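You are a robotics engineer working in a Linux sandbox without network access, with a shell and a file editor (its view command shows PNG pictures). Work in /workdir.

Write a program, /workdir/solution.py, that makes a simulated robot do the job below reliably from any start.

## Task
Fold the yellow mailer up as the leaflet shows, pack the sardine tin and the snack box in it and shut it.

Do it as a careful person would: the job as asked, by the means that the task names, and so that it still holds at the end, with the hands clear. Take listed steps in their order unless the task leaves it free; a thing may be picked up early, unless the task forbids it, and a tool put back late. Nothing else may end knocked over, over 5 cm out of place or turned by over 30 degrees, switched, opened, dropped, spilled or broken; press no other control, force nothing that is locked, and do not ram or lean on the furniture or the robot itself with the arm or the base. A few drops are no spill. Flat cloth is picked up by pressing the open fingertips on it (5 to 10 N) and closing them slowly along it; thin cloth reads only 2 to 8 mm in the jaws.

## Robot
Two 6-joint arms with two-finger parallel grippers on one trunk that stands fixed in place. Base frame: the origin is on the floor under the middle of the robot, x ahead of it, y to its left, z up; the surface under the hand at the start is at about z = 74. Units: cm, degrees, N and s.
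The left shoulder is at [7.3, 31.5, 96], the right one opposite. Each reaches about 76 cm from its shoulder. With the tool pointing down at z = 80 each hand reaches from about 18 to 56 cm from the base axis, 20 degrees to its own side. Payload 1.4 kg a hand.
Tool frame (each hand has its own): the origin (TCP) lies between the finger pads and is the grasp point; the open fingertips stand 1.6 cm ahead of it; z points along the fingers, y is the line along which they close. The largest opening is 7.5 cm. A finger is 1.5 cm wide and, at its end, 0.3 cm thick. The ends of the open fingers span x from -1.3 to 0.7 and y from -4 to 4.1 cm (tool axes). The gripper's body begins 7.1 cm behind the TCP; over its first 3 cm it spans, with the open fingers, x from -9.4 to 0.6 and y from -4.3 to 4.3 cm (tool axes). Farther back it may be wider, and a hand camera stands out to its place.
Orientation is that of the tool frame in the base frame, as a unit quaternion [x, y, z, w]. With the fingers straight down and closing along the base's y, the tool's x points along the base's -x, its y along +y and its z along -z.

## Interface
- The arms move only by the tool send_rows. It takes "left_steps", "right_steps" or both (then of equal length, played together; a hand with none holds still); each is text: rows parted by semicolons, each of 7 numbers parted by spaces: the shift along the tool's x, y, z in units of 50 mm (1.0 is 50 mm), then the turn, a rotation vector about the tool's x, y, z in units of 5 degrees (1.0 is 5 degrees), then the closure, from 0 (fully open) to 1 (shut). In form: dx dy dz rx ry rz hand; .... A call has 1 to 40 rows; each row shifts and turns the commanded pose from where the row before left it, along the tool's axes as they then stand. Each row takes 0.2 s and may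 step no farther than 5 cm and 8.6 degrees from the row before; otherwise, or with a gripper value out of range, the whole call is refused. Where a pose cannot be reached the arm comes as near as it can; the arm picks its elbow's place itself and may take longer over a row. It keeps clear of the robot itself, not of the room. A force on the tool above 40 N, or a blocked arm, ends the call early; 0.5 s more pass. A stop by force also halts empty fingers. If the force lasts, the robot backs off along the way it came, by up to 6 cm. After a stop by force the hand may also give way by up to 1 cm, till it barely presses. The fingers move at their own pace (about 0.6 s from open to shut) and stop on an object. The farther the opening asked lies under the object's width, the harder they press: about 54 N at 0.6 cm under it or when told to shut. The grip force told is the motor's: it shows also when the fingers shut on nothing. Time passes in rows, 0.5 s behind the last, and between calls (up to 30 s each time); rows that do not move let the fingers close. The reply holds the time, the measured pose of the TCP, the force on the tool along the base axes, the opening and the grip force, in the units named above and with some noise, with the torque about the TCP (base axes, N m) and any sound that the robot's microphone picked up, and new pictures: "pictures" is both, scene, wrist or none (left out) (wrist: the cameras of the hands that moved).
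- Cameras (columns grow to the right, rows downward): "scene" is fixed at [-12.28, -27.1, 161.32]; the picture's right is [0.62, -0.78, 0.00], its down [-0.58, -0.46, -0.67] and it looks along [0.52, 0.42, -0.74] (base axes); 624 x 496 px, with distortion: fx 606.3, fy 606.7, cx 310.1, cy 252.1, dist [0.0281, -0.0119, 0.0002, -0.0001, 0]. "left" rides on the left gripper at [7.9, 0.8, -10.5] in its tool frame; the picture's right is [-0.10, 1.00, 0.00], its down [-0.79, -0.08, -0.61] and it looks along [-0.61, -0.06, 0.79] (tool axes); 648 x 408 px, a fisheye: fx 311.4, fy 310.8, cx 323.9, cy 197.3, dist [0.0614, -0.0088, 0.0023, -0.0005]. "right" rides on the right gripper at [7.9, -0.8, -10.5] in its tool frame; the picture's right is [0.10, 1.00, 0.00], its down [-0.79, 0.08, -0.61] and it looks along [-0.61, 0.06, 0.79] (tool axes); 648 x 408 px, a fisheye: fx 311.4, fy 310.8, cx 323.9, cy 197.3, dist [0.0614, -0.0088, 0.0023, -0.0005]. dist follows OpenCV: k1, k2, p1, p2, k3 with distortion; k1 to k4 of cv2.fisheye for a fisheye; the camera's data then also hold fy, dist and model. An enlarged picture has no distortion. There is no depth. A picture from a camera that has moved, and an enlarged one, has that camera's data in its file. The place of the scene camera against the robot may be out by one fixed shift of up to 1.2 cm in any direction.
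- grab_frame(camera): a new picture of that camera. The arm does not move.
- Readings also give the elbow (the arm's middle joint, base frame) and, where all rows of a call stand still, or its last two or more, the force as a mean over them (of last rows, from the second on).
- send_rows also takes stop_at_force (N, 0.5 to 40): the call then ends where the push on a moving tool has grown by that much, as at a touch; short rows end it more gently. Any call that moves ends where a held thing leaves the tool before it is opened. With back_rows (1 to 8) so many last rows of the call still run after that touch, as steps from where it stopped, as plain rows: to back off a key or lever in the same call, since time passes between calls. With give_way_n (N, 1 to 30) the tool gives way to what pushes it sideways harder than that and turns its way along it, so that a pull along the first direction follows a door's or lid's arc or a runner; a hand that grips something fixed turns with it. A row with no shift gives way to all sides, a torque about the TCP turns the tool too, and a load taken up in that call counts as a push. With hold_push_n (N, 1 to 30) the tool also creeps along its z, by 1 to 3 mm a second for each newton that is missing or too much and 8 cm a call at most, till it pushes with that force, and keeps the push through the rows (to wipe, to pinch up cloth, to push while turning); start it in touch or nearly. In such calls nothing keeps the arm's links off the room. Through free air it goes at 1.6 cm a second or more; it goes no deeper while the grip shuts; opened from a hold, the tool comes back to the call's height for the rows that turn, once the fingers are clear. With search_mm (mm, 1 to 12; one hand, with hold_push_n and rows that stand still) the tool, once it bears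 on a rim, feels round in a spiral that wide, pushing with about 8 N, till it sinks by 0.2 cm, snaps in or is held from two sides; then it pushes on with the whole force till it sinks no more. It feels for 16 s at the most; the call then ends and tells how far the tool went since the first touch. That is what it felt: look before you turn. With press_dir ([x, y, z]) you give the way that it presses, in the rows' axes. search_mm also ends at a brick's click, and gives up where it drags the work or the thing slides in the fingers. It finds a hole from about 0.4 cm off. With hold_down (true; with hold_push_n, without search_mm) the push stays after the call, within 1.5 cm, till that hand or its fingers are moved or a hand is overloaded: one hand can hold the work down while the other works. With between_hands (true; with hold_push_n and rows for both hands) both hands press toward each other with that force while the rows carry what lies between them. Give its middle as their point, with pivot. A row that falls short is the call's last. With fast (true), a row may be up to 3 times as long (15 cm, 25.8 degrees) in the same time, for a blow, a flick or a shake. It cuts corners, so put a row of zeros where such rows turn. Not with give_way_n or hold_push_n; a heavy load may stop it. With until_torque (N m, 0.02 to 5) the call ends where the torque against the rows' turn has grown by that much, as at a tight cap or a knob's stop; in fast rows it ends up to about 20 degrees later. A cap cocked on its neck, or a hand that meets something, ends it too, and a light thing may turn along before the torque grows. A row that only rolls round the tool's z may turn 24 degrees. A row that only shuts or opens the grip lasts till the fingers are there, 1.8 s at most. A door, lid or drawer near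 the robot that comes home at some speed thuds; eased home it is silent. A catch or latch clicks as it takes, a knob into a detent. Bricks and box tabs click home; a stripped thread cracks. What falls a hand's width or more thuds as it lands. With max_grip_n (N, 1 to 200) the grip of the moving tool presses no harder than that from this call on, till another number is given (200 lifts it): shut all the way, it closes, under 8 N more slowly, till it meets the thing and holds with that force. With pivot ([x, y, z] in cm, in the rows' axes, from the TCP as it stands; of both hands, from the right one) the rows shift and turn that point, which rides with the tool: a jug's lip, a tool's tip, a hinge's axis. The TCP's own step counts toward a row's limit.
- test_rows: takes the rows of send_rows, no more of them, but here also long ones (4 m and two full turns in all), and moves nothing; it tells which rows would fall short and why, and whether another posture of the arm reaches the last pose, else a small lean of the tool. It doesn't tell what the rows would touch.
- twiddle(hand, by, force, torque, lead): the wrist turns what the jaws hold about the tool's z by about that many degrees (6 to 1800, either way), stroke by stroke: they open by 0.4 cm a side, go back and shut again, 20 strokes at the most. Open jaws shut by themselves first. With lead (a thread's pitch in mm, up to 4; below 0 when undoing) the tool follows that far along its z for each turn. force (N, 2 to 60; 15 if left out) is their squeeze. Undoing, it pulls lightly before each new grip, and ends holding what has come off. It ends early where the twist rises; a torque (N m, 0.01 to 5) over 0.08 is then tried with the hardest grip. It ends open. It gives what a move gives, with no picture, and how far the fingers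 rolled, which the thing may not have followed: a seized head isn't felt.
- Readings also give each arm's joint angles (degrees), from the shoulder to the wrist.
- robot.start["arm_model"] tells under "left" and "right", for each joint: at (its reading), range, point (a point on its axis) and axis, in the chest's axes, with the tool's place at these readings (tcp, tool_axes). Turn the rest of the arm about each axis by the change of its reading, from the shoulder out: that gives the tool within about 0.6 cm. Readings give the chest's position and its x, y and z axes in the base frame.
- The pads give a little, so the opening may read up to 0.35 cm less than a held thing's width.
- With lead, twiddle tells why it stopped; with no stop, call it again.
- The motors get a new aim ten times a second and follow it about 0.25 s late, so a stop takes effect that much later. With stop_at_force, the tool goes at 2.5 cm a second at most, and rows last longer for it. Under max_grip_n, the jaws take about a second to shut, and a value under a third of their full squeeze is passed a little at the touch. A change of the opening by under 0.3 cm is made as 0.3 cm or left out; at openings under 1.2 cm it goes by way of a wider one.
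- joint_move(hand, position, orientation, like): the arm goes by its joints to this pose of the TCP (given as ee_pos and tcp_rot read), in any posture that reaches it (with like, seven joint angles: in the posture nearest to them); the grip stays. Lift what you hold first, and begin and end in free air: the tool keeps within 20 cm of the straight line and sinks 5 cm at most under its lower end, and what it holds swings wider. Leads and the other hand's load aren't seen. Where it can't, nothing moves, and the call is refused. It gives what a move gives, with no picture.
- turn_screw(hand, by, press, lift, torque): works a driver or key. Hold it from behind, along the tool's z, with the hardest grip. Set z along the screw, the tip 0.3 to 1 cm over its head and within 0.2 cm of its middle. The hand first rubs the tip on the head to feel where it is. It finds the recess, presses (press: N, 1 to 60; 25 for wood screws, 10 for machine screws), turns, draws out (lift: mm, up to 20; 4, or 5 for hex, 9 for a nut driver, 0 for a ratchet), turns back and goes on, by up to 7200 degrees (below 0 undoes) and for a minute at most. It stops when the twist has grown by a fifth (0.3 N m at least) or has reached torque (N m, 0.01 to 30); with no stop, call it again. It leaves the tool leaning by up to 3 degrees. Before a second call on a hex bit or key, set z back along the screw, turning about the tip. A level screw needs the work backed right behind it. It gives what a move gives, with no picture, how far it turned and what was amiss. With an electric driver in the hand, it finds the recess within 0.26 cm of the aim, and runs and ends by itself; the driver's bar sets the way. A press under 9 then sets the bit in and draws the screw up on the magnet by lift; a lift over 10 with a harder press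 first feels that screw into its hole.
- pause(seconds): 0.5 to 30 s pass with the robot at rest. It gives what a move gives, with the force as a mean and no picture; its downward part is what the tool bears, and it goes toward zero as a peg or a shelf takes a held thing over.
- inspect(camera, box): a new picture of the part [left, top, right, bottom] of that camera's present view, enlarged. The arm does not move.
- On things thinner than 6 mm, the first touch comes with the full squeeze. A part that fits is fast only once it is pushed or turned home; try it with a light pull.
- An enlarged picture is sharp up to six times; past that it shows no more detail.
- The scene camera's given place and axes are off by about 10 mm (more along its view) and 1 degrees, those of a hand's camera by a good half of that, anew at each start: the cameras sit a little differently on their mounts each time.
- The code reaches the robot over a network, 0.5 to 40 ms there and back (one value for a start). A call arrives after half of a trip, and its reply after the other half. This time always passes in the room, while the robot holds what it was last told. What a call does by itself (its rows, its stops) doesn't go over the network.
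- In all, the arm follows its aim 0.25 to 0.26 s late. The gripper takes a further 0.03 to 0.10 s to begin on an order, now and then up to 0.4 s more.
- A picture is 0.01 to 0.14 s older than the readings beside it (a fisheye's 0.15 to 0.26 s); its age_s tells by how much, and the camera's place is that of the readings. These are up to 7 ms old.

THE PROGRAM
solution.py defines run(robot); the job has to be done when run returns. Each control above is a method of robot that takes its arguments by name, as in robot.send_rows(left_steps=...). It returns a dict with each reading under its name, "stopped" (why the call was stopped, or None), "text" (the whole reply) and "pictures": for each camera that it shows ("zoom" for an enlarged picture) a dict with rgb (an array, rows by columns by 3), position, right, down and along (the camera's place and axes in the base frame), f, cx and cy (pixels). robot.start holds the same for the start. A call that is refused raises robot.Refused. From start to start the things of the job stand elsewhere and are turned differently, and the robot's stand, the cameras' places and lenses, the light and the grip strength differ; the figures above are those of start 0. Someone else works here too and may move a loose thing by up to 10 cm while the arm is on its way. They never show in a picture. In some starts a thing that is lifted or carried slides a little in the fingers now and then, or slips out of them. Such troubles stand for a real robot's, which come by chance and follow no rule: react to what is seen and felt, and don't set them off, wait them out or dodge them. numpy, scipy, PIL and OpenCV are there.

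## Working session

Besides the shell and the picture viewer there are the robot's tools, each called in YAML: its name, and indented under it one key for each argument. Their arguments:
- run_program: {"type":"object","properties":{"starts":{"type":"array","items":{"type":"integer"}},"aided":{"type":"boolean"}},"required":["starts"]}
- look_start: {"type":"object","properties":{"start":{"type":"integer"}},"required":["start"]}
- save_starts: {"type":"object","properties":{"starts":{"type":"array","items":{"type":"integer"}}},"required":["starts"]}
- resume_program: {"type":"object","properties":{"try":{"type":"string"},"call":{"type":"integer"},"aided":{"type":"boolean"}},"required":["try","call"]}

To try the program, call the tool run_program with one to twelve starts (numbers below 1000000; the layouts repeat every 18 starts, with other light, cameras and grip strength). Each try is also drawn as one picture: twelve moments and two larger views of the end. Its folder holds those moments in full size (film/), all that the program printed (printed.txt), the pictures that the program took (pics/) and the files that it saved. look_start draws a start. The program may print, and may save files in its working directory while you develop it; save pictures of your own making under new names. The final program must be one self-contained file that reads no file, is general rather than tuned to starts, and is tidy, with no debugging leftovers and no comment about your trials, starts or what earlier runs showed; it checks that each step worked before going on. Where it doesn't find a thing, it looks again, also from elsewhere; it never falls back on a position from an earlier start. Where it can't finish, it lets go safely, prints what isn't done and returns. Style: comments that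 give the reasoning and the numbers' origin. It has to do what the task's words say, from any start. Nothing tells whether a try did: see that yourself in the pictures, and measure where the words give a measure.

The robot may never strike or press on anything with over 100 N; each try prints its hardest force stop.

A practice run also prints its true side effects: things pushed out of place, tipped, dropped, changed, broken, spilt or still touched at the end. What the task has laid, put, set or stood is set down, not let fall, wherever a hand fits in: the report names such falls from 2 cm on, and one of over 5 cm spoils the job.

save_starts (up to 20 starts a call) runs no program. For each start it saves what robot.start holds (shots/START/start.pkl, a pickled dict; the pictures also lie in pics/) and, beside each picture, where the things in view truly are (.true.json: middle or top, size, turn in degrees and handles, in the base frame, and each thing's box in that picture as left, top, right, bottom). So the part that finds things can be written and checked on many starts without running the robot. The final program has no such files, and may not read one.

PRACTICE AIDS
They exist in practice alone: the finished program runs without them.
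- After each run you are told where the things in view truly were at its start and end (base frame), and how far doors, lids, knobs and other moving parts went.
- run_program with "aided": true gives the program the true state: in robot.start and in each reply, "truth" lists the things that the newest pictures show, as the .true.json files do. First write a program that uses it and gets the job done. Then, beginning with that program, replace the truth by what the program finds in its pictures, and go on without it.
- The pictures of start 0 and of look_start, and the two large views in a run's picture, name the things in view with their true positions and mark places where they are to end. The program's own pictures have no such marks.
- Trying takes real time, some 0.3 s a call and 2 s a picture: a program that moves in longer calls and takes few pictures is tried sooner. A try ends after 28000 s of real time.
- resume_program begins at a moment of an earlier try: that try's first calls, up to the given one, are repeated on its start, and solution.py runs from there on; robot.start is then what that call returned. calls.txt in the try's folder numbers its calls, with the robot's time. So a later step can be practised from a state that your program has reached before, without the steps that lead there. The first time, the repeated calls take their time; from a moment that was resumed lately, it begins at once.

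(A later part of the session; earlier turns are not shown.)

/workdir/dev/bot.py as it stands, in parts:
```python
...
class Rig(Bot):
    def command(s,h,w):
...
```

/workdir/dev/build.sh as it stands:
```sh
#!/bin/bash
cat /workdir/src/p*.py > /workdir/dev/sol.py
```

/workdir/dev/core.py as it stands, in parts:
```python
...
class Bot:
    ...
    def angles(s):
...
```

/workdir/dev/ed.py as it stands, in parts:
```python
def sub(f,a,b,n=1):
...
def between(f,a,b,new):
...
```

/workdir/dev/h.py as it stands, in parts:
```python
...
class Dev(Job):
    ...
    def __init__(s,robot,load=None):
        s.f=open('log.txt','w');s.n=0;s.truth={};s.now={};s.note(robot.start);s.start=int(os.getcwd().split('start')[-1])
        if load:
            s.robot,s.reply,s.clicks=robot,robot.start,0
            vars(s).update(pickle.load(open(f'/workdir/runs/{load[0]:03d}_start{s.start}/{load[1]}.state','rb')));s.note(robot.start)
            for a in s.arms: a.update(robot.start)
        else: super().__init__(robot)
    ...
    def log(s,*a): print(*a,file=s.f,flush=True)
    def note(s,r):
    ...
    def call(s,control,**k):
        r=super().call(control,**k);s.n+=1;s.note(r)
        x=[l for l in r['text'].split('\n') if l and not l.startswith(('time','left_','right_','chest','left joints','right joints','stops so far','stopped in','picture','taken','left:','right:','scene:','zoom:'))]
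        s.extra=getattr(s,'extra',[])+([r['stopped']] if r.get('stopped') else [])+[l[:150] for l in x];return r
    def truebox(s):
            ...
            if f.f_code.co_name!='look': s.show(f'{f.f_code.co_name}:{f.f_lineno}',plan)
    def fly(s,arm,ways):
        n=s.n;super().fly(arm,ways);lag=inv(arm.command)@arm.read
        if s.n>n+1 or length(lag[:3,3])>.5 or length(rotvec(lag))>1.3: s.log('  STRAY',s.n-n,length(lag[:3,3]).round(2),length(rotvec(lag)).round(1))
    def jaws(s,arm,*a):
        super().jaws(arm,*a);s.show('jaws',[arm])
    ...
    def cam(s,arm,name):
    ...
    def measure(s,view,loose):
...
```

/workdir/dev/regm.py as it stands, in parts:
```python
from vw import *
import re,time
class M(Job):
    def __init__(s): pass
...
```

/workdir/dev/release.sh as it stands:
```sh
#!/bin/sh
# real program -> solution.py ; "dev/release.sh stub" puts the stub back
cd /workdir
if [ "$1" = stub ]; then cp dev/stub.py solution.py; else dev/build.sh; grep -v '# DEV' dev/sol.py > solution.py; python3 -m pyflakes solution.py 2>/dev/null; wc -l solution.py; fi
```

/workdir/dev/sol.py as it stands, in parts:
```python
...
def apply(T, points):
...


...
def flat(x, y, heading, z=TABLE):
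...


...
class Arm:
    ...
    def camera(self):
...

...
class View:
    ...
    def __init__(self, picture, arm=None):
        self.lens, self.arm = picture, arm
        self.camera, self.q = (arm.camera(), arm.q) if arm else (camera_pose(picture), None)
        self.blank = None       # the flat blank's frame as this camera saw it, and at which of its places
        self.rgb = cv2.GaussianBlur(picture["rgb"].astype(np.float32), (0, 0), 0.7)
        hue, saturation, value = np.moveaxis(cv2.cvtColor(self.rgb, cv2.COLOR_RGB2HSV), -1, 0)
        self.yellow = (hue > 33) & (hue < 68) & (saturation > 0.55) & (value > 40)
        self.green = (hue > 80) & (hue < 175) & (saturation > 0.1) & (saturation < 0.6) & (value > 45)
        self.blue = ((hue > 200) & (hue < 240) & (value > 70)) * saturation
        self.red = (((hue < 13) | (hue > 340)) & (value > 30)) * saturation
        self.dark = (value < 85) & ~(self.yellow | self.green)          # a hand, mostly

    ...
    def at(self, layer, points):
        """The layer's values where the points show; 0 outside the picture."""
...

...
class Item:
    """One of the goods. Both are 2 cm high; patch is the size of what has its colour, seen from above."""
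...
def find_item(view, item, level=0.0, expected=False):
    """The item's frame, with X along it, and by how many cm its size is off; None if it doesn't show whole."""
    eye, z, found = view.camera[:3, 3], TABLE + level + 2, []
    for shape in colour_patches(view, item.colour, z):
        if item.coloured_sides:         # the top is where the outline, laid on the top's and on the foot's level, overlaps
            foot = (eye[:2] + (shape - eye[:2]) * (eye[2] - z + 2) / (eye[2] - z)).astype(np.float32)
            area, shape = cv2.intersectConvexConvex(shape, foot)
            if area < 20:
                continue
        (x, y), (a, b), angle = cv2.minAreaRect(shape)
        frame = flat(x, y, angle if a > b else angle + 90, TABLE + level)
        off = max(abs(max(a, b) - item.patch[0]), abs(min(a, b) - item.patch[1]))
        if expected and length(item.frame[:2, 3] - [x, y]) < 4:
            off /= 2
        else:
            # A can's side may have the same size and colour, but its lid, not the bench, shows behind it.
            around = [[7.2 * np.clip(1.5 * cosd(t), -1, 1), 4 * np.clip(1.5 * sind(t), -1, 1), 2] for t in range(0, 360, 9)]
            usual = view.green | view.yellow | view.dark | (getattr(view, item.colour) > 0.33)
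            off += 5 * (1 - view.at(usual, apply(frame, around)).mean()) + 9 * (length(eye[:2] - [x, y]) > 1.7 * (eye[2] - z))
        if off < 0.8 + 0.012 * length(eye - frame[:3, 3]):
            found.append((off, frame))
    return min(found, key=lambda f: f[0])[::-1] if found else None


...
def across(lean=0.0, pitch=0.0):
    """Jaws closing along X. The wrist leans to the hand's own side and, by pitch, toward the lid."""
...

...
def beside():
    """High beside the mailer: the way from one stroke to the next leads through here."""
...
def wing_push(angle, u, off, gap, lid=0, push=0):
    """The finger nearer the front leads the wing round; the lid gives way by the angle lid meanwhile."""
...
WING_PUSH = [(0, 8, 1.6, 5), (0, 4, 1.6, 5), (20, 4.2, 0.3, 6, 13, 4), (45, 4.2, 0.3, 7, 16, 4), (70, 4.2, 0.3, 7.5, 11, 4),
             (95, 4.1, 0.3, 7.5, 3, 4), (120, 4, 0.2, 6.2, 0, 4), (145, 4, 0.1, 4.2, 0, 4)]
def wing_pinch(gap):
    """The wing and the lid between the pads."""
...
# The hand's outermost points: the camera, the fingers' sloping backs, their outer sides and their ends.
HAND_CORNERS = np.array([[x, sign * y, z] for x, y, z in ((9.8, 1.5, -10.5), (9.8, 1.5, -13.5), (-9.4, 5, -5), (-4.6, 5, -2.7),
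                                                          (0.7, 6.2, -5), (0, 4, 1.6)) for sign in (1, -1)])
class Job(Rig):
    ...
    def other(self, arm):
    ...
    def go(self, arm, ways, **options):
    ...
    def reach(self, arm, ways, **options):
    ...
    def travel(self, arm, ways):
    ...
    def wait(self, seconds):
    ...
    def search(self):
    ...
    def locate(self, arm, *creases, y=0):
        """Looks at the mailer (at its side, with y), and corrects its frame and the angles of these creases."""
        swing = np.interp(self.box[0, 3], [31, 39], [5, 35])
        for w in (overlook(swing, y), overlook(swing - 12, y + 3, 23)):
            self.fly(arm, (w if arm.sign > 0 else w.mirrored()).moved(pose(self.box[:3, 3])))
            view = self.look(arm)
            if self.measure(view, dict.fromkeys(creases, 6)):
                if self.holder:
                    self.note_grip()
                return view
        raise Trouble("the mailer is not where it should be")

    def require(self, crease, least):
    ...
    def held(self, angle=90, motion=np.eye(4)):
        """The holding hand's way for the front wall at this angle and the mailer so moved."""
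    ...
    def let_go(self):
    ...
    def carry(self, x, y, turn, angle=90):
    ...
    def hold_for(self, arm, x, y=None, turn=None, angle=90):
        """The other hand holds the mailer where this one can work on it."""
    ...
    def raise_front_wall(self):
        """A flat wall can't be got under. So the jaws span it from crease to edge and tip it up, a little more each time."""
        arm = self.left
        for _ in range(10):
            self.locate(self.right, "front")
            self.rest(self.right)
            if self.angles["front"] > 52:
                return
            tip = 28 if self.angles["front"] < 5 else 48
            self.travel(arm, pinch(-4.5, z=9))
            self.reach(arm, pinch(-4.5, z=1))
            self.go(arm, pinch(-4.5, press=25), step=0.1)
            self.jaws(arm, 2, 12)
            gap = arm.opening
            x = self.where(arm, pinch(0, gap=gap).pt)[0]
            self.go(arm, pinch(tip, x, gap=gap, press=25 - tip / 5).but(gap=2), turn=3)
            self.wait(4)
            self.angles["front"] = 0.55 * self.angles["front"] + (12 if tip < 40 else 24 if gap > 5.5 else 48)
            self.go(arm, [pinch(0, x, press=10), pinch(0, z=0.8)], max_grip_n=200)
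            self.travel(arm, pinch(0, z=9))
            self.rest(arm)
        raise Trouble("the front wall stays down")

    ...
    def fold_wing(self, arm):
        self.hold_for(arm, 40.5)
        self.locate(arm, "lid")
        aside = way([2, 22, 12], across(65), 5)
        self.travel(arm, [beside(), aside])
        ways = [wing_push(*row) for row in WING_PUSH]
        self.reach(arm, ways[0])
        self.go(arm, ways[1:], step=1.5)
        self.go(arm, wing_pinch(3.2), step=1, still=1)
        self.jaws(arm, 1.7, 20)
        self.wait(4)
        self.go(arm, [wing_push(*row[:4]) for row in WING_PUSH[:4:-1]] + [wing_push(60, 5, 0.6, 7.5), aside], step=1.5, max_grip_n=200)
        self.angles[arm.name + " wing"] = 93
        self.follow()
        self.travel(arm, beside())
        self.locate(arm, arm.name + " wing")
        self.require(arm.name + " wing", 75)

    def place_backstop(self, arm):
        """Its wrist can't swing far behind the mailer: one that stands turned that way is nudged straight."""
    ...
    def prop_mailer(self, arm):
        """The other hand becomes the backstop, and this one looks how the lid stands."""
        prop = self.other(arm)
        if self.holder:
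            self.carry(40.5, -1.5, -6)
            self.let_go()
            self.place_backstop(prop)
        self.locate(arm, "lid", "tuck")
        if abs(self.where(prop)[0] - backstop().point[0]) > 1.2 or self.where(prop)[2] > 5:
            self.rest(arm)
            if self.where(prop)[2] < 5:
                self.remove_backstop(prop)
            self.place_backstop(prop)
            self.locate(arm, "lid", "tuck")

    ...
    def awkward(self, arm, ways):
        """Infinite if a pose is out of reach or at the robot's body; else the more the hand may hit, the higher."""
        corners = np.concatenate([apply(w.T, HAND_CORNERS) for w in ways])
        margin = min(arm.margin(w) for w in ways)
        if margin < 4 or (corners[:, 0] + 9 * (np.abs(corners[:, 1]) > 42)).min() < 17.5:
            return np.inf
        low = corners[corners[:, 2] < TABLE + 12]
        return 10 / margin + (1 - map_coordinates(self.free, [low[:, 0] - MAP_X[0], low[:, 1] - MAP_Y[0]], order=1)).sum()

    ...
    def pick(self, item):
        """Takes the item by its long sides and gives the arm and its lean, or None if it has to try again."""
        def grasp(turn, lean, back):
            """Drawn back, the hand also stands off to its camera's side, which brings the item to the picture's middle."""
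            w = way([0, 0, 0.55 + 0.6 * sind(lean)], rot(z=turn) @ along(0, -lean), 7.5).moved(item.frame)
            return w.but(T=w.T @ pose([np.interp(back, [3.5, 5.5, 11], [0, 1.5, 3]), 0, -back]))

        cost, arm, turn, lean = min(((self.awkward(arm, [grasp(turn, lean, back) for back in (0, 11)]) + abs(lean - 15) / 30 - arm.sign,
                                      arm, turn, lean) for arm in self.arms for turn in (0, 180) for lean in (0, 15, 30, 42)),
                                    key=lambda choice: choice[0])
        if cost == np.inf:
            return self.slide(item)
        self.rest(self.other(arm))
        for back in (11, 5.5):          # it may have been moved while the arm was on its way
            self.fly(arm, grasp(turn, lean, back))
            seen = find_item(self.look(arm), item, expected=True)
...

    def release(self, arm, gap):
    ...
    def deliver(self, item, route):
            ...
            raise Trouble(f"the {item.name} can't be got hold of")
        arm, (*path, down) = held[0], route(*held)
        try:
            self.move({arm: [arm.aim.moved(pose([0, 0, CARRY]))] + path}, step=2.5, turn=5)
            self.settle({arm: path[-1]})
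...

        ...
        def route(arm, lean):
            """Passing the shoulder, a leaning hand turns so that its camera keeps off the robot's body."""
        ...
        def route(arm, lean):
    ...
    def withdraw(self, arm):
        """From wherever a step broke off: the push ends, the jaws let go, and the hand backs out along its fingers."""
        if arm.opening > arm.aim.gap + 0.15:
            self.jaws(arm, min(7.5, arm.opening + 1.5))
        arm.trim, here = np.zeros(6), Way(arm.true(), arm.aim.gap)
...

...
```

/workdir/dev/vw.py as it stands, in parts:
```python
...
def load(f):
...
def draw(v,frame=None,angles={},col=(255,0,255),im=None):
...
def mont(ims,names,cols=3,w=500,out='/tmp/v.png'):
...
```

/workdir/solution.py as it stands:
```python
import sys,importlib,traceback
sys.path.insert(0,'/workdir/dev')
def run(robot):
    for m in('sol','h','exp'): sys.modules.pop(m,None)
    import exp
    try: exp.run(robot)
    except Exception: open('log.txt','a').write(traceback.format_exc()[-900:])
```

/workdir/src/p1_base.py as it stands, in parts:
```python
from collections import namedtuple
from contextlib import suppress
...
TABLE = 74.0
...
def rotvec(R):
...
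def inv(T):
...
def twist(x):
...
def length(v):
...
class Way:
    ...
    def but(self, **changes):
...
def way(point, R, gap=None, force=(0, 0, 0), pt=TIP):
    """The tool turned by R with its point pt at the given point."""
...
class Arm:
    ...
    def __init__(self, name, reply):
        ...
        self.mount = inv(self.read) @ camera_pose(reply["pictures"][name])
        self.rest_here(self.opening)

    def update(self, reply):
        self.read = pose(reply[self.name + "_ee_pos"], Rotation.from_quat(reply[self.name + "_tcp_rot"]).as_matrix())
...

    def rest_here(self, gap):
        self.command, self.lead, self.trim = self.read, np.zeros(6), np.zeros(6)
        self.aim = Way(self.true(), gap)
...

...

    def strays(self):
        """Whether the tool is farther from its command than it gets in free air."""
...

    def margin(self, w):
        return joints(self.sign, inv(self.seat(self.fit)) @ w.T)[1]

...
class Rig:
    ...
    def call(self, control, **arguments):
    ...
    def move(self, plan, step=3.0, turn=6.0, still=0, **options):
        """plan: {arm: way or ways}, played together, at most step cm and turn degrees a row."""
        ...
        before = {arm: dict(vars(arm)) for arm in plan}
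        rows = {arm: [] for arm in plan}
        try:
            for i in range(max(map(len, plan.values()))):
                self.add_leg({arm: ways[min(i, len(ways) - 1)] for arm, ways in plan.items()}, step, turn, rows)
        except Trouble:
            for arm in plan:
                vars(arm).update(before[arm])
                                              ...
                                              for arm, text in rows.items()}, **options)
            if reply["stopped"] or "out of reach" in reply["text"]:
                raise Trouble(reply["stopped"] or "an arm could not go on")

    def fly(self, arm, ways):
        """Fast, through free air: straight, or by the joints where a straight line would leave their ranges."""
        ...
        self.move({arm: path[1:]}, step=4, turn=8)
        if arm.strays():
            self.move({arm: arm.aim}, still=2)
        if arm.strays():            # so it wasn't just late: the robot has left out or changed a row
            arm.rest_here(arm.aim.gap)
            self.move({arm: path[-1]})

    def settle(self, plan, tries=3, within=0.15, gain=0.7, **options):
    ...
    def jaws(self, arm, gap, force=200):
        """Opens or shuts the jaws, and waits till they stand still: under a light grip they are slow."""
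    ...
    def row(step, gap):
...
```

```bash
cd /workdir; cat > /tmp/e.py <<'E'
from ed import *
sub(B,'from collections import namedtuple','import re\nfrom collections import namedtuple')
sub(B,'''        self.rest_here(self.opening)

''','''        self.rest_here(self.opening, sure=True)

''')
sub(B,'''    def rest_here(self, gap):
        self.command, self.lead, self.trim = self.read, np.zeros(6), np.zeros(6)''','''    def rest_here(self, gap, sure=False):
        self.command, self.sure, self.lead, self.trim = self.read, sure, np.zeros(6), np.zeros(6)''')
between(B,'    def strays(self):','    def margin(self, w):','')
sub(B,'''        if arm.strays():
            self.move({arm: arm.aim}, still=2)
        if arm.strays():            # so it wasn't just late: the robot has left out or changed a row
            arm.rest_here(arm.aim.gap)
            self.move({arm: path[-1]})
''','''        # Rows are steps, so an error in the command, as after a stop, would stay. A move by the joints names the pose
        # itself. In free air the tool otherwise trails its command by less than 1 cm and 2 degrees.
        lag = inv(arm.command) @ arm.read
        if not arm.sure or length(lag[:3, 3]) > 1.2 or length(rotvec(lag)) > 2.5:
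            self.call("joint_move", hand=arm.name, position=arm.command[:3, 3].tolist(), like=list(self.reply[arm.name + "_joint angles"]),
                      orientation=Rotation.from_matrix(arm.command[:3, :3]).as_quat().tolist())
            arm.sure = True
''')
sub(B,'''        rows = {arm: [] for arm in plan}
''','''        rows, ends = {arm: [] for arm in plan}, []
''')
sub(B,'''plan.items()}, step, turn, rows)
''','''plan.items()}, step, turn, rows)
                ends.append(max(map(len, rows.values())))
''')
sub(B,'''            if reply["stopped"] or "out of reach" in reply["text"]:
                raise''','''            slip = re.search(r"row (\\d+) \\((\\w+) hand\\).*left the tool", reply["stopped"] or "")
            if slip and getattr(self, slip[2]).aim.gap > 0:         # half-open jaws only guide the card: the stroke goes on
                arm, leg = getattr(self, slip[2]), np.searchsorted(ends, first + int(slip[1]))
                arm.aim = arm.aim.but(gap=arm.opening)
                return self.move({arm: ways[min(leg, len(ways) - 1):] for arm, ways in plan.items()}, step, turn, still, **options)
            if reply["stopped"] or "out of reach" in reply["text"]:
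                raise''')
sub(V,'''(0, 0), 0.7)
''','''(0, 0), 0.7)
        self.rgb *= max(1, 200 / np.percentile(self.rgb.max(2), 95))            # a dim camera's picture is brightened
''')
sub(V,'[x, y]) < 4:','[x, y]) < 7:')
sub(V,'''            found.append((off, frame))''','''            found.append((off + length(eye - frame[:3, 3]) / 30, frame))''')
sub(V,'''with X along it, and by how many cm its size is off; None''','''with X along it, and how doubtful that is, by its size and distance; None''')
sub(J,'''(-9.4, 5, -5), (-4.6, 5, -2.7),''','''(-9.4, 5, -5), (-9.4, 2, -5), (-4.6, 5, -2.7),''')
sub(J,'''        low = corners[corners[:, 2] < TABLE + 12]
        return 10 / margin + (1''','''        low = corners[(corners[:, 2] < TABLE + 12) & (corners[:, 0] > 30)]           # nearer by, what isn't bench is air
        return 10 / margin + (1''')
sub(J,'for lean in (0, 15, 30, 42)),','for lean in (0, 15, 24, 33, 42)),')
sub(J,'''        arm, (*path, down) = held[0], route(*held)
''','''        arm, (*path, down) = held[0], route(*held)
        arm.trim = np.zeros(6)
''')
sub(J,'''        if arm.opening > arm.aim.gap + 0.15:
            self.jaws(arm, min(7.5, arm.opening + 1.5))''','''        if 0.1 < arm.opening < 7:
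            self.jaws(arm, min(7.5, arm.opening + 2))''')
between('dev/h.py','    def fly(s,arm,ways):','    def jaws(s,arm,*a):','')
sub('dev/h.py',"            for a in s.arms: a.update(robot.start)","            for a in s.arms: a.update(robot.start);a.sure=getattr(a,'sure',True)")
sub('dev/h.py',"s.n+=1;s.note(r)\n","s.n+=1;s.note(r)\n        if control=='joint_move': s.log('  JOINT',s.n,k['hand'],r['time'],(np.array(k['position'])-r[k['hand']+'_ee_pos']).round(2))\n")
E
PYTHONPATH=dev python3 /tmp/e.py; cat dev/ed.py; dev/build.sh; sed -n '/def fly/,/def settle/p' src/p1_base.py | tail -14
cat > dev/exp.py <<'E'
from h import *
def run(robot):
    d=Dev(robot,load=(84,13));arm=d.right
    d.hold_for(arm, 40.5)
    d.locate(arm, "lid")
    aside = way([2, 22, 12], across(65), 5)
    d.travel(arm, [beside(), aside])
    ways = [wing_push(*row) for row in WING_PUSH]
    d.reach(arm, ways[0])
    d.go(arm, ways[1:], step=1.5)
    d.go(arm, wing_pinch(3.2), step=1, still=1)
    d.jaws(arm, 1.7, 20)
    d.wait(4)
    for w in [wing_push(*row[:4]) for row in WING_PUSH[:4:-1]] + [wing_push(60, 5, 0.6, 7.5), aside]:
        d.go(arm, w, step=1.5, max_grip_n=200)
    d.cam(arm,'w')
    arm.sure=False
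    d.travel(arm, beside());d.log(d.reply['text'])
    d.go(arm,beside())
    arm.command=arm.command@twist([1,1,0,3,0,0]);arm.sure=False
    d.travel(arm, beside());d.go(arm,beside())
E
```

```text
def sub(f,a,b,n=1):
    s=open(f).read();assert s.count(a)>=1,(f,a[:60]);open(f,'w').write(s.replace(a,b,n))
def between(f,a,b,new):
    s=open(f).read();i=s.index(a);j=s.index(b,i) if b else len(s);open(f,'w').write(s[:i]+new+s[j:])
J='/workdir/src/p5_job.py';V='/workdir/src/p3_vision.py';B='/workdir/src/p1_base.py';W='/workdir/src/p4_ways.py'
                a, b = (joints(arm.sign, inv(seat) @ v.T)[0] for v in (last, w))
                path += [Way(seat @ chain(arm.sign, a + t * (b - a))[0], w.gap) for t in shares]
            path.append(w)
        arm.trim = np.zeros(6)
        self.move({arm: path[1:]}, step=4, turn=8)
        # Rows are steps, so an error in the command, as after a stop, would stay. A move by the joints names the pose
        # itself. In free air the tool otherwise trails its command by less than 1 cm and 2 degrees.
        lag = inv(arm.command) @ arm.read
        if not arm.sure or length(lag[:3, 3]) > 1.2 or length(rotvec(lag)) > 2.5:
            self.call("joint_move", hand=arm.name, position=arm.command[:3, 3].tolist(), like=list(self.reply[arm.name + "_joint angles"]),
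                      orientation=Rotation.from_matrix(arm.command[:3, :3]).as_quat().tolist())
            arm.sure = True

    def settle(self, plan, tries=3, within=0.15, gain=0.7, **options):
```

resume_program:
  try: "084_start35"
  call: 543
  aided: true

```text
start 35: the program ran to its end; ended at 834 s after 37 calls; force stops 0; side effects: mailer front is still touched; picture: runs/085_start35/film.png
truly, at the start (base frame, cm): yellow mailer middle [42.3, -5.6, 74.1], turned -123.0 degrees; sardine tin middle [36.1, 34.5, 75.0], turned 97.0 degrees; yellow mailer inside top [42.6, -5.8, 74.3], turned -123.0 degrees; snack box middle [49.1, -30.4, 75.2], turned -89.0 degrees; yellow mailer left front ear middle [41.4, 10.1, 74.1], turned to -0.0 degrees (shut 90.0, open 0.0); yellow mailer front wall middle [34.5, -0.6, 74.1], turned to 0.0 degrees (shut 90.0, open 0.0); drying sachet pack middle [54.2, -51.0, 79.2], turned -83.0 degrees; yellow mailer left outer wall middle [49.6, 5.8, 74.1], turned to 0.0 degrees (shut 90.0, open 0.0); crossbar middle [50.2, -70.0, 75.2], turned -90.0 degrees; yellow mailer left wall top middle [51.4, 8.7, 74.1], turned to 0.0 degrees (shut 90.0, open 0.0); yellow mailer left inner wall middle [53.3, 11.6, 74.1], turned to 0.0 degrees (shut 90.0, open 0.0); yellow mailer right front ear middle [27.7, -11.4, 74.1], turned to -0.0 degrees (shut 90.0, open 0.0); bag clip pack middle [62.2, -48.5, 79.2], turned -86.0 degrees; yellow mailer left back ear middle [56.9, 0.2, 74.1], turned to 0.0 degrees (shut 90.0, open 0.0); yellow mailer right outer wall middle [35.0, -17.0, 74.1], turned to -0.0 degrees (shut 90.0, open 0.0); yellow mailer back wall middle [50.1, -10.6, 74.1], turned to 0.0 degrees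 (shut 90.0, open 0.0)
truly, at the end (base frame, cm): yellow mailer middle [40.2, 1.7, 74.2], turned -88.0 degrees; sardine tin middle [39.8, 0.9, 75.3], turned -88.0 degrees; yellow mailer inside top [40.6, 1.7, 74.3], turned -88.0 degrees; snack box middle [39.7, 1.9, 77.3], turned 92.0 degrees; yellow mailer front wall middle [34.0, 1.4, 77.3], turned to 90.4 degrees (shut 90.0, open 0.0); yellow mailer left inner wall middle [39.8, 11.3, 77.4], turned to 89.8 degrees (shut 90.0, open 0.0); yellow mailer left outer wall middle [39.8, 12.0, 77.3], turned to 89.6 degrees (shut 90.0, open 0.0); yellow mailer left wall top middle [39.8, 11.7, 80.5], turned to 89.6 degrees (shut 90.0, open 0.0); yellow mailer left back ear middle [43.2, 11.8, 77.2], turned to 89.5 degrees (shut 90.0, open 0.0); yellow mailer back wall middle [46.3, 1.9, 77.3], turned to 89.6 degrees (shut 90.0, open 0.0); yellow mailer lid middle [46.4, 1.9, 86.4], turned to -0.2 degrees (shut 90.0, open 0.0); yellow mailer right inner wall middle [40.5, -8.0, 77.3], turned to 89.1 degrees (shut 90.0, open 0.0); yellow mailer left lid wing middle [46.0, 13.4, 86.5], turned to 0.1 degrees (shut 90.0, open 0.0); yellow mailer right wall top middle [40.6, -8.3, 80.5], turned to 90.2 degrees (shut 90.0, open 0.0); yellow mailer right outer wall middle [40.6, -8.7, 77.3], turned to 89.6 degrees (shut 90.0, open 0.0); yellow mailer right lid wing middle [44.4, -7.2, 86.6], turned to 94.4 degrees (shut 90.0, open 0.0)
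truly, parts that move: yellow mailer left front ear turns from 90 (shut) to 0 (open) degrees: -0 at the start, -0 to 159.3 on the way, 89.5 at the end; yellow mailer front wall turns from 90 (shut) to 0 (open) degrees: 0 at the start, 0 to 112.1 on the way, 90.4 at the end; yellow mailer left outer wall turns from 90 (shut) to 0 (open) degrees: 0 at the start, 0 to 90.4 on the way, 89.6 at the end; yellow mailer left wall top turns from 90 (shut) to 0 (open) degrees: 0 at the start, 0 to 98.5 on the way, 89.6 at the end; yellow mailer left inner wall turns from 90 (shut) to 0 (open) degrees: 0 at the start, 0 to 107.8 on the way, 89.8 at the end; yellow mailer right front ear turns from 90 (shut) to 0 (open) degrees: -0 at the start, -0 to 156.3 on the way, 89.5 at the end; yellow mailer left back ear turns from 90 (shut) to 0 (open) degrees: 0 at the start, -1.2 to 156.4 on the way, 89.5 at the end; yellow mailer right outer wall turns from 90 (shut) to 0 (open) degrees: -0 at the start, -0 to 90.4 on the way, 89.6 at the end
```

```bash
cd /workdir; dev/lg 85 35 | tail -42 | cut -c1-170
```

```text
#553 carry:1117 t799 L(-5.9,4.3,2.7)F(-5,1,-1) o0.22 | BW89 FW90 dM(0.0,-0.1,0)t1
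#554 carry:1119 t800 L(-6.2,4.3,2.8)F(4,-2,-4) o0.22 | BW89 FW90 dM(-0.3,-0.3,-1)t1 sar[39.1, 0.6, 75.4],-90 sna[39.1, 1.6, 77.4],90
#555 carry:1120 t801 L(-6.2,4.3,2.5) o0.22 | BW89 FW90 dM(-0.2,-0.2,-0)
#556 carry:1120 t802 L(-6.2,4.2,2.5) o0.22 | BW89 FW90 dM(-0.2,-0.2,-0)
#557 carry:1120 t802 L(-6.1,4.2,2.5) o0.22 | BW89 FW90 dM(-0.1,-0.2,-0)
#558 locate:1023 t804 R(-5.2,-8.4,20.2) o7.48 | BW89 FW90 rW5 dM(0.1,-0.1,-0)
  MEASURE err(-0.14,-0.11,0.1) prior(-0.1,0.1,0) lid 0>-0.3/-1.2 90 0.6 
#561 run:7 t809 R(2.1,-22.0,12.1)F(-5,2,0) o4.98 | BW89 FW90 rW5 dM(0.2,0.1,-0)
#562 run:9 t810 R(8.1,-17.2,11.7) o4.98 | BW89 FW90 rW5 dM(0.2,0.1,-0)
#563 run:10 t814 R(5.2,-6.2,12.0)e(1.2,-0.1,0.3) o4.2 | FW90 L-4 rW140 dM(0.5,0.4,2)
#564 run:11 t814 R(6.4,-5.5,11.6) o3.22 | FW90 L-3 rW143 dM(0.6,0.4,2)
#566 jaws t817 R(6.4,-5.4,11.6) o1.54 | FW90 rW161 dM(0.6,0.4,2)
#568 run:15 t823 R(3.6,-6.1,11.4)e(-0.3,-0.0,-0.3) o4.23 | FW90 rW133 dM(0.6,0.4,2)
#569 run:15 t824 R(2.8,-7.6,11.6) o6.24 | FW90 rW111 dM(0.6,0.4,2)
#570 run:15 t824 R(2.4,-9.3,11.8) o7.5 | FW90 rW95 dM(0.6,0.4,1)
#571 run:15 t826 R(2.7,-12.4,11.8) o7.5 | BW90 FW90 rW94 dM(0.6,0.4,1)
#572 run:15 t828 R(2.2,-21.9,12.1) o5.01 | BW90 FW90 rW94 dM(0.6,0.4,1)
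#575 run:18 t831 R(-1.8,-27.0,14.1) o3.0 | BW90 FW90 dM(0.6,0.4,1)
  JOINT 576 right 831.4 [-0.04 -0.02  0.05]
time: 831.4
left_ee_pos: [33.62, 6.53, 77.69]
left_tcp_rot: [0.635, 0.68, -0.266, 0.251]
left_force: [-0.3, 0.9, -0.3]
left_moment: [-0.06, 0.03, 0.07]
left_opening: 0.22
left_grasp_force: 59.9
left_joint angles: [28.9, 26.0, 0.0, 130.7, -1.0, 53.5, -49.1]
left_elbow: [17.91, 23.5, 119.7]
right_ee_pos: [37.91, -26.09, 89.05]
right_tcp_rot: [-0.491, 0.83, 0.16, 0.212]
right_force: [0.4, 0.1, 0.3]
right_moment: [-0.02, 0.0, 0.02]
right_opening: 3.0
right_grasp_force: 0.1
right_joint angles: [-1.3, 7.8, 0.0, 117.7, 42.4, 61.5, -59.4]
right_elbow: [11.59, -30.11, 122.2]
chest position: [-0.01, 0.01, 96.01]
chest axes: [[1.0, 0.0, 0.0], [0.0, 1.0, 0.0], [0.0, 0.0, 1.0]]
#577 run:19 t832 R(-2.0,-26.9,14.0) o3.0 | BW90 FW90 dM(0.6,0.4,1)
#578 run:21 t833 R(-1.2,-26.6,14.3)e(0.8,0.4,0.3)F(-5,0,-1) o3.0 | BW90 FW90 dM(0.6,0.4,1)
  JOINT 579 right 833.7 [-0.08  0.   -0.  ]
#580 run:21 t834 R(-2.0,-27.0,14.0) o3.0 | BW90 FW90 dM(0.6,0.4,1)
```

```bash
cd /workdir; ls runs/085_start35/film; sed -n '566,570p' runs/084_start35/calls.txt | cut -c1-420;  sed -n '591,595p' runs/084_start34/calls.txt | cut -c1-220
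```

```text
00_0s.png
01_37s.png
02_63s.png
03_101s.png
04_146s.png
05_204s.png
06_256s.png
07_357s.png
08_504s.png
09_664s.png
10_736s.png
11_834s.png
566 818.8 s send_rows
567 819.5 s send_rows
568 824.0 s pause
569 827.5 s send_rows
570 829.3 s send_rows
591 848.6 s send_rows
592 849.3 s send_rows
593 853.9 s pause
594 857.4 s send_rows
595 859.1 s send_rows
```

```bash
cd /workdir; cat > /tmp/a.py <<'E'
from vw import *
import h
ims=[];N=[]
for run in sorted(glob.glob('/workdir/runs/084_start*'))+sorted(glob.glob('/workdir/runs/078_start*')):
    for f in sorted(glob.glob(run+'/v[56]*_l.pkl')):
        d=load(f);A=d['angles']
        if A['left wing']>0 and A['tuck']==0 and d['tag']=='locate':
            j=Job.__new__(Job);j.box=d['box'];j.angles={**A,'left wing':93,'right wing':93};j.measure(d['view'],{'lid':6,'left wing':12,'right wing':12})
            T=[d['truth'][s+' lid wing']['now'] for s in('left','right')]
            print(d['name'],apply(inv(j.box),d['view'].camera[:3,3]),[round(j.angles[s+' wing']) for s in('left','right')],T)
            if '35' in run: ims.append(draw(d['view'],j.box,j.angles));N.append(d['name'])
mont(ims[:2],N,2,600)
E
dev/py /tmp/a.py
```

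```text
08434v633_l [-12.29  17.32  26.4 ] [95, 91] [91.7, 93.6]
08434v647_l [-12.55  16.74  26.26] [95, 92] [91.6, 93.6]
08435v606_l [-12.16  17.56  27.35] [96, 77] [93.4, 76.3]
08435v618_l [-12.35  16.87  27.24] [96, 75] [93.4, 76.3]
08441v598_l [-12.32  18.34  26.23] [96, 93] [93.9, 95.3]
08441v613_l [-12.3   17.86  26.32] [96, 91] [93.8, 95.3]
08448v581_l [-13.04  19.68  27.37] [95, 90] [93.6, 93.6]
08448v598_l [-13.65  18.77  27.24] [95, 90] [93.6, 93.6]
07826v624_l [-13.47  18.97  27.92] [96, 89] [92.8, 92.1]
07826v639_l [-13.88  18.2   27.84] [96, 90] [92.7, 92.0]
07827v614_l [-12.58  18.64  26.74] [95, 94] [91.1, 94.9]
07827v628_l [-13.44  17.53  26.78] [95, 95] [91.0, 94.9]
07828v585_l [-12.17  17.59  27.2 ] [95, 89] [93.2, 91.8]
07828v598_l [-13.03  16.61  27.22] [94, 89] [93.1, 91.7]
07831v578_l [-12.63  19.46  27.23] [96, 90] [91.2, 91.7]
07831v592_l [-13.17  18.36  27.23] [96, 89] [91.2, 91.7]
```

View /tmp/v.png

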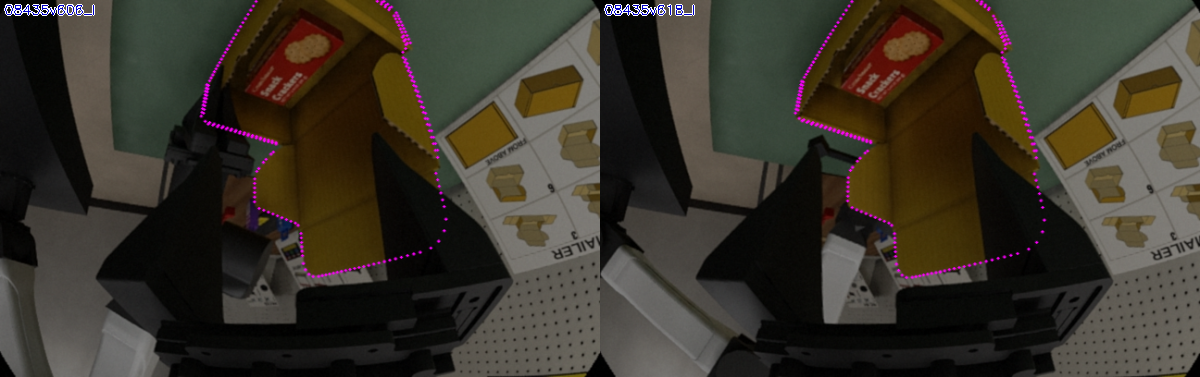

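```bash
cd /workdir; cat > /tmp/e.py <<'E'
from ed import *
sub(J,'''        self.wait(4)
        self.go(arm, [wing_push(*row[:4]) for row in WING_PUSH[:4:-1]] + [wing_push(60, 5, 0.6, 7.5), aside], step=1.5, max_grip_n=200)
''','''        self.wait(4)
        self.jaws(arm, 3.2)
        self.go(arm, [wing_push(*row[:4]) for row in WING_PUSH[:4:-1]], step=1, still=2)
        self.go(arm, [wing_push(60, 5, 0.6, 7.5), aside], step=1.5)
''')
sub(J,'''        self.locate(arm, arm.name + " wing")
        self.require(arm.name + " wing", 75)
''','''        self.carry(40.5, -1.5, -6)
        self.let_go()
        # From its own side the wing shows against the lid; the other hand sees it against the room.
        self.locate(self.other(arm), arm.name + " wing")
        self.travel(self.other(arm), beside())
        self.require(arm.name + " wing", 84)
''')
sub(J,'''        if self.holder:
            self.carry(40.5, -1.5, -6)
            self.let_go()
            self.place_backstop(prop)
        self.locate(arm, "lid", "tuck")''','''        if self.backstop is None:
            self.place_backstop(prop)
        self.locate(arm, "lid", "tuck")''')
E
PYTHONPATH=dev python3 /tmp/e.py; cat > /tmp/a.py <<'E'
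from vw import *
tin,sn=Item("sardine tin", "blue", (9.9, 5.1), 5.6, 25, False), Item("snack box", "red", (11.5, 5.2), 5.2, 9, True)
for f in sorted(glob.glob('/workdir/runs/084_start35/v[45]*_l.pkl')):
    d=load(f);v=d['view'];n=int(d['name'][-5:-2])
    if 470<n<530:
        if d['tag']=='locate':
            cells=[[x, y, 2.3] for x in np.arange(-5.5, 6, 0.5) for y in np.arange(-9, 9.5, 0.5)];print(d['name'],v.at(v.blue>.33,apply(d['box'],cells)).sum()/4)
        else:
            it=tin if n<512 else sn;t=d['truth'][it.name];it.frame=flat(*t['centre'][:2],0);r=find_item(v,it,expected=True);print(d['name'],d['tag'],r and (r[0][:2,3]-t['centre'][:2],round(r[1],2)))
for f in sorted(glob.glob('/workdir/runs/084_start35/v[56]*_l.pkl'))[8:14]:
    d=load(f);j=Job.__new__(Job);j.box=d['box'];j.angles=d['angles'];print(d['name'],j.measure(d['view'],{'lid':6}),j.fit.count,round(j.fit.share,2))
E
dev/py /tmp/a.py; dev/py dev/dry.py 66 40 -40 | tail -2; cat > dev/exp.py <<'E'
from h import *
def run(robot):
    Dev(robot).run()
E
```

```text
08435v473_l pick (array([0.18, 0.57]), np.float64(0.9))
08435v476_l pick (array([0.25, 0.5 ]), np.float64(0.81))
08435v479_l pick (array([0.55, 0.42]), np.float64(1.55))
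08435v482_l look_out (array([0.02, 0.57]), np.float64(1.38))
08435v486_l pick (array([0.02, 0.65]), np.float64(0.93))
08435v489_l pick (array([0.02, 0.57]), np.float64(0.92))
08435v492_l pick (array([0.18, 0.57]), np.float64(0.74))
08435v510_l 35.514893
08435v514_l 34.54733
08435v517_l 35.118736
08435v521_l pick (array([-0.02,  0.65]), np.float64(0.97))
08435v524_l pick (array([0.14, 0.58]), np.float64(0.8))
08435v606_l True 98 0.65
08435v618_l True 123 0.67
08435v632_l True 108 0.58
08435v658_l True 81 0.58
08435v668_l True 102 0.65
08435v697_l True 95 0.68
('tuck_in:1435', 'l', -2) {'tuck': 1.5}
297.2 s
```

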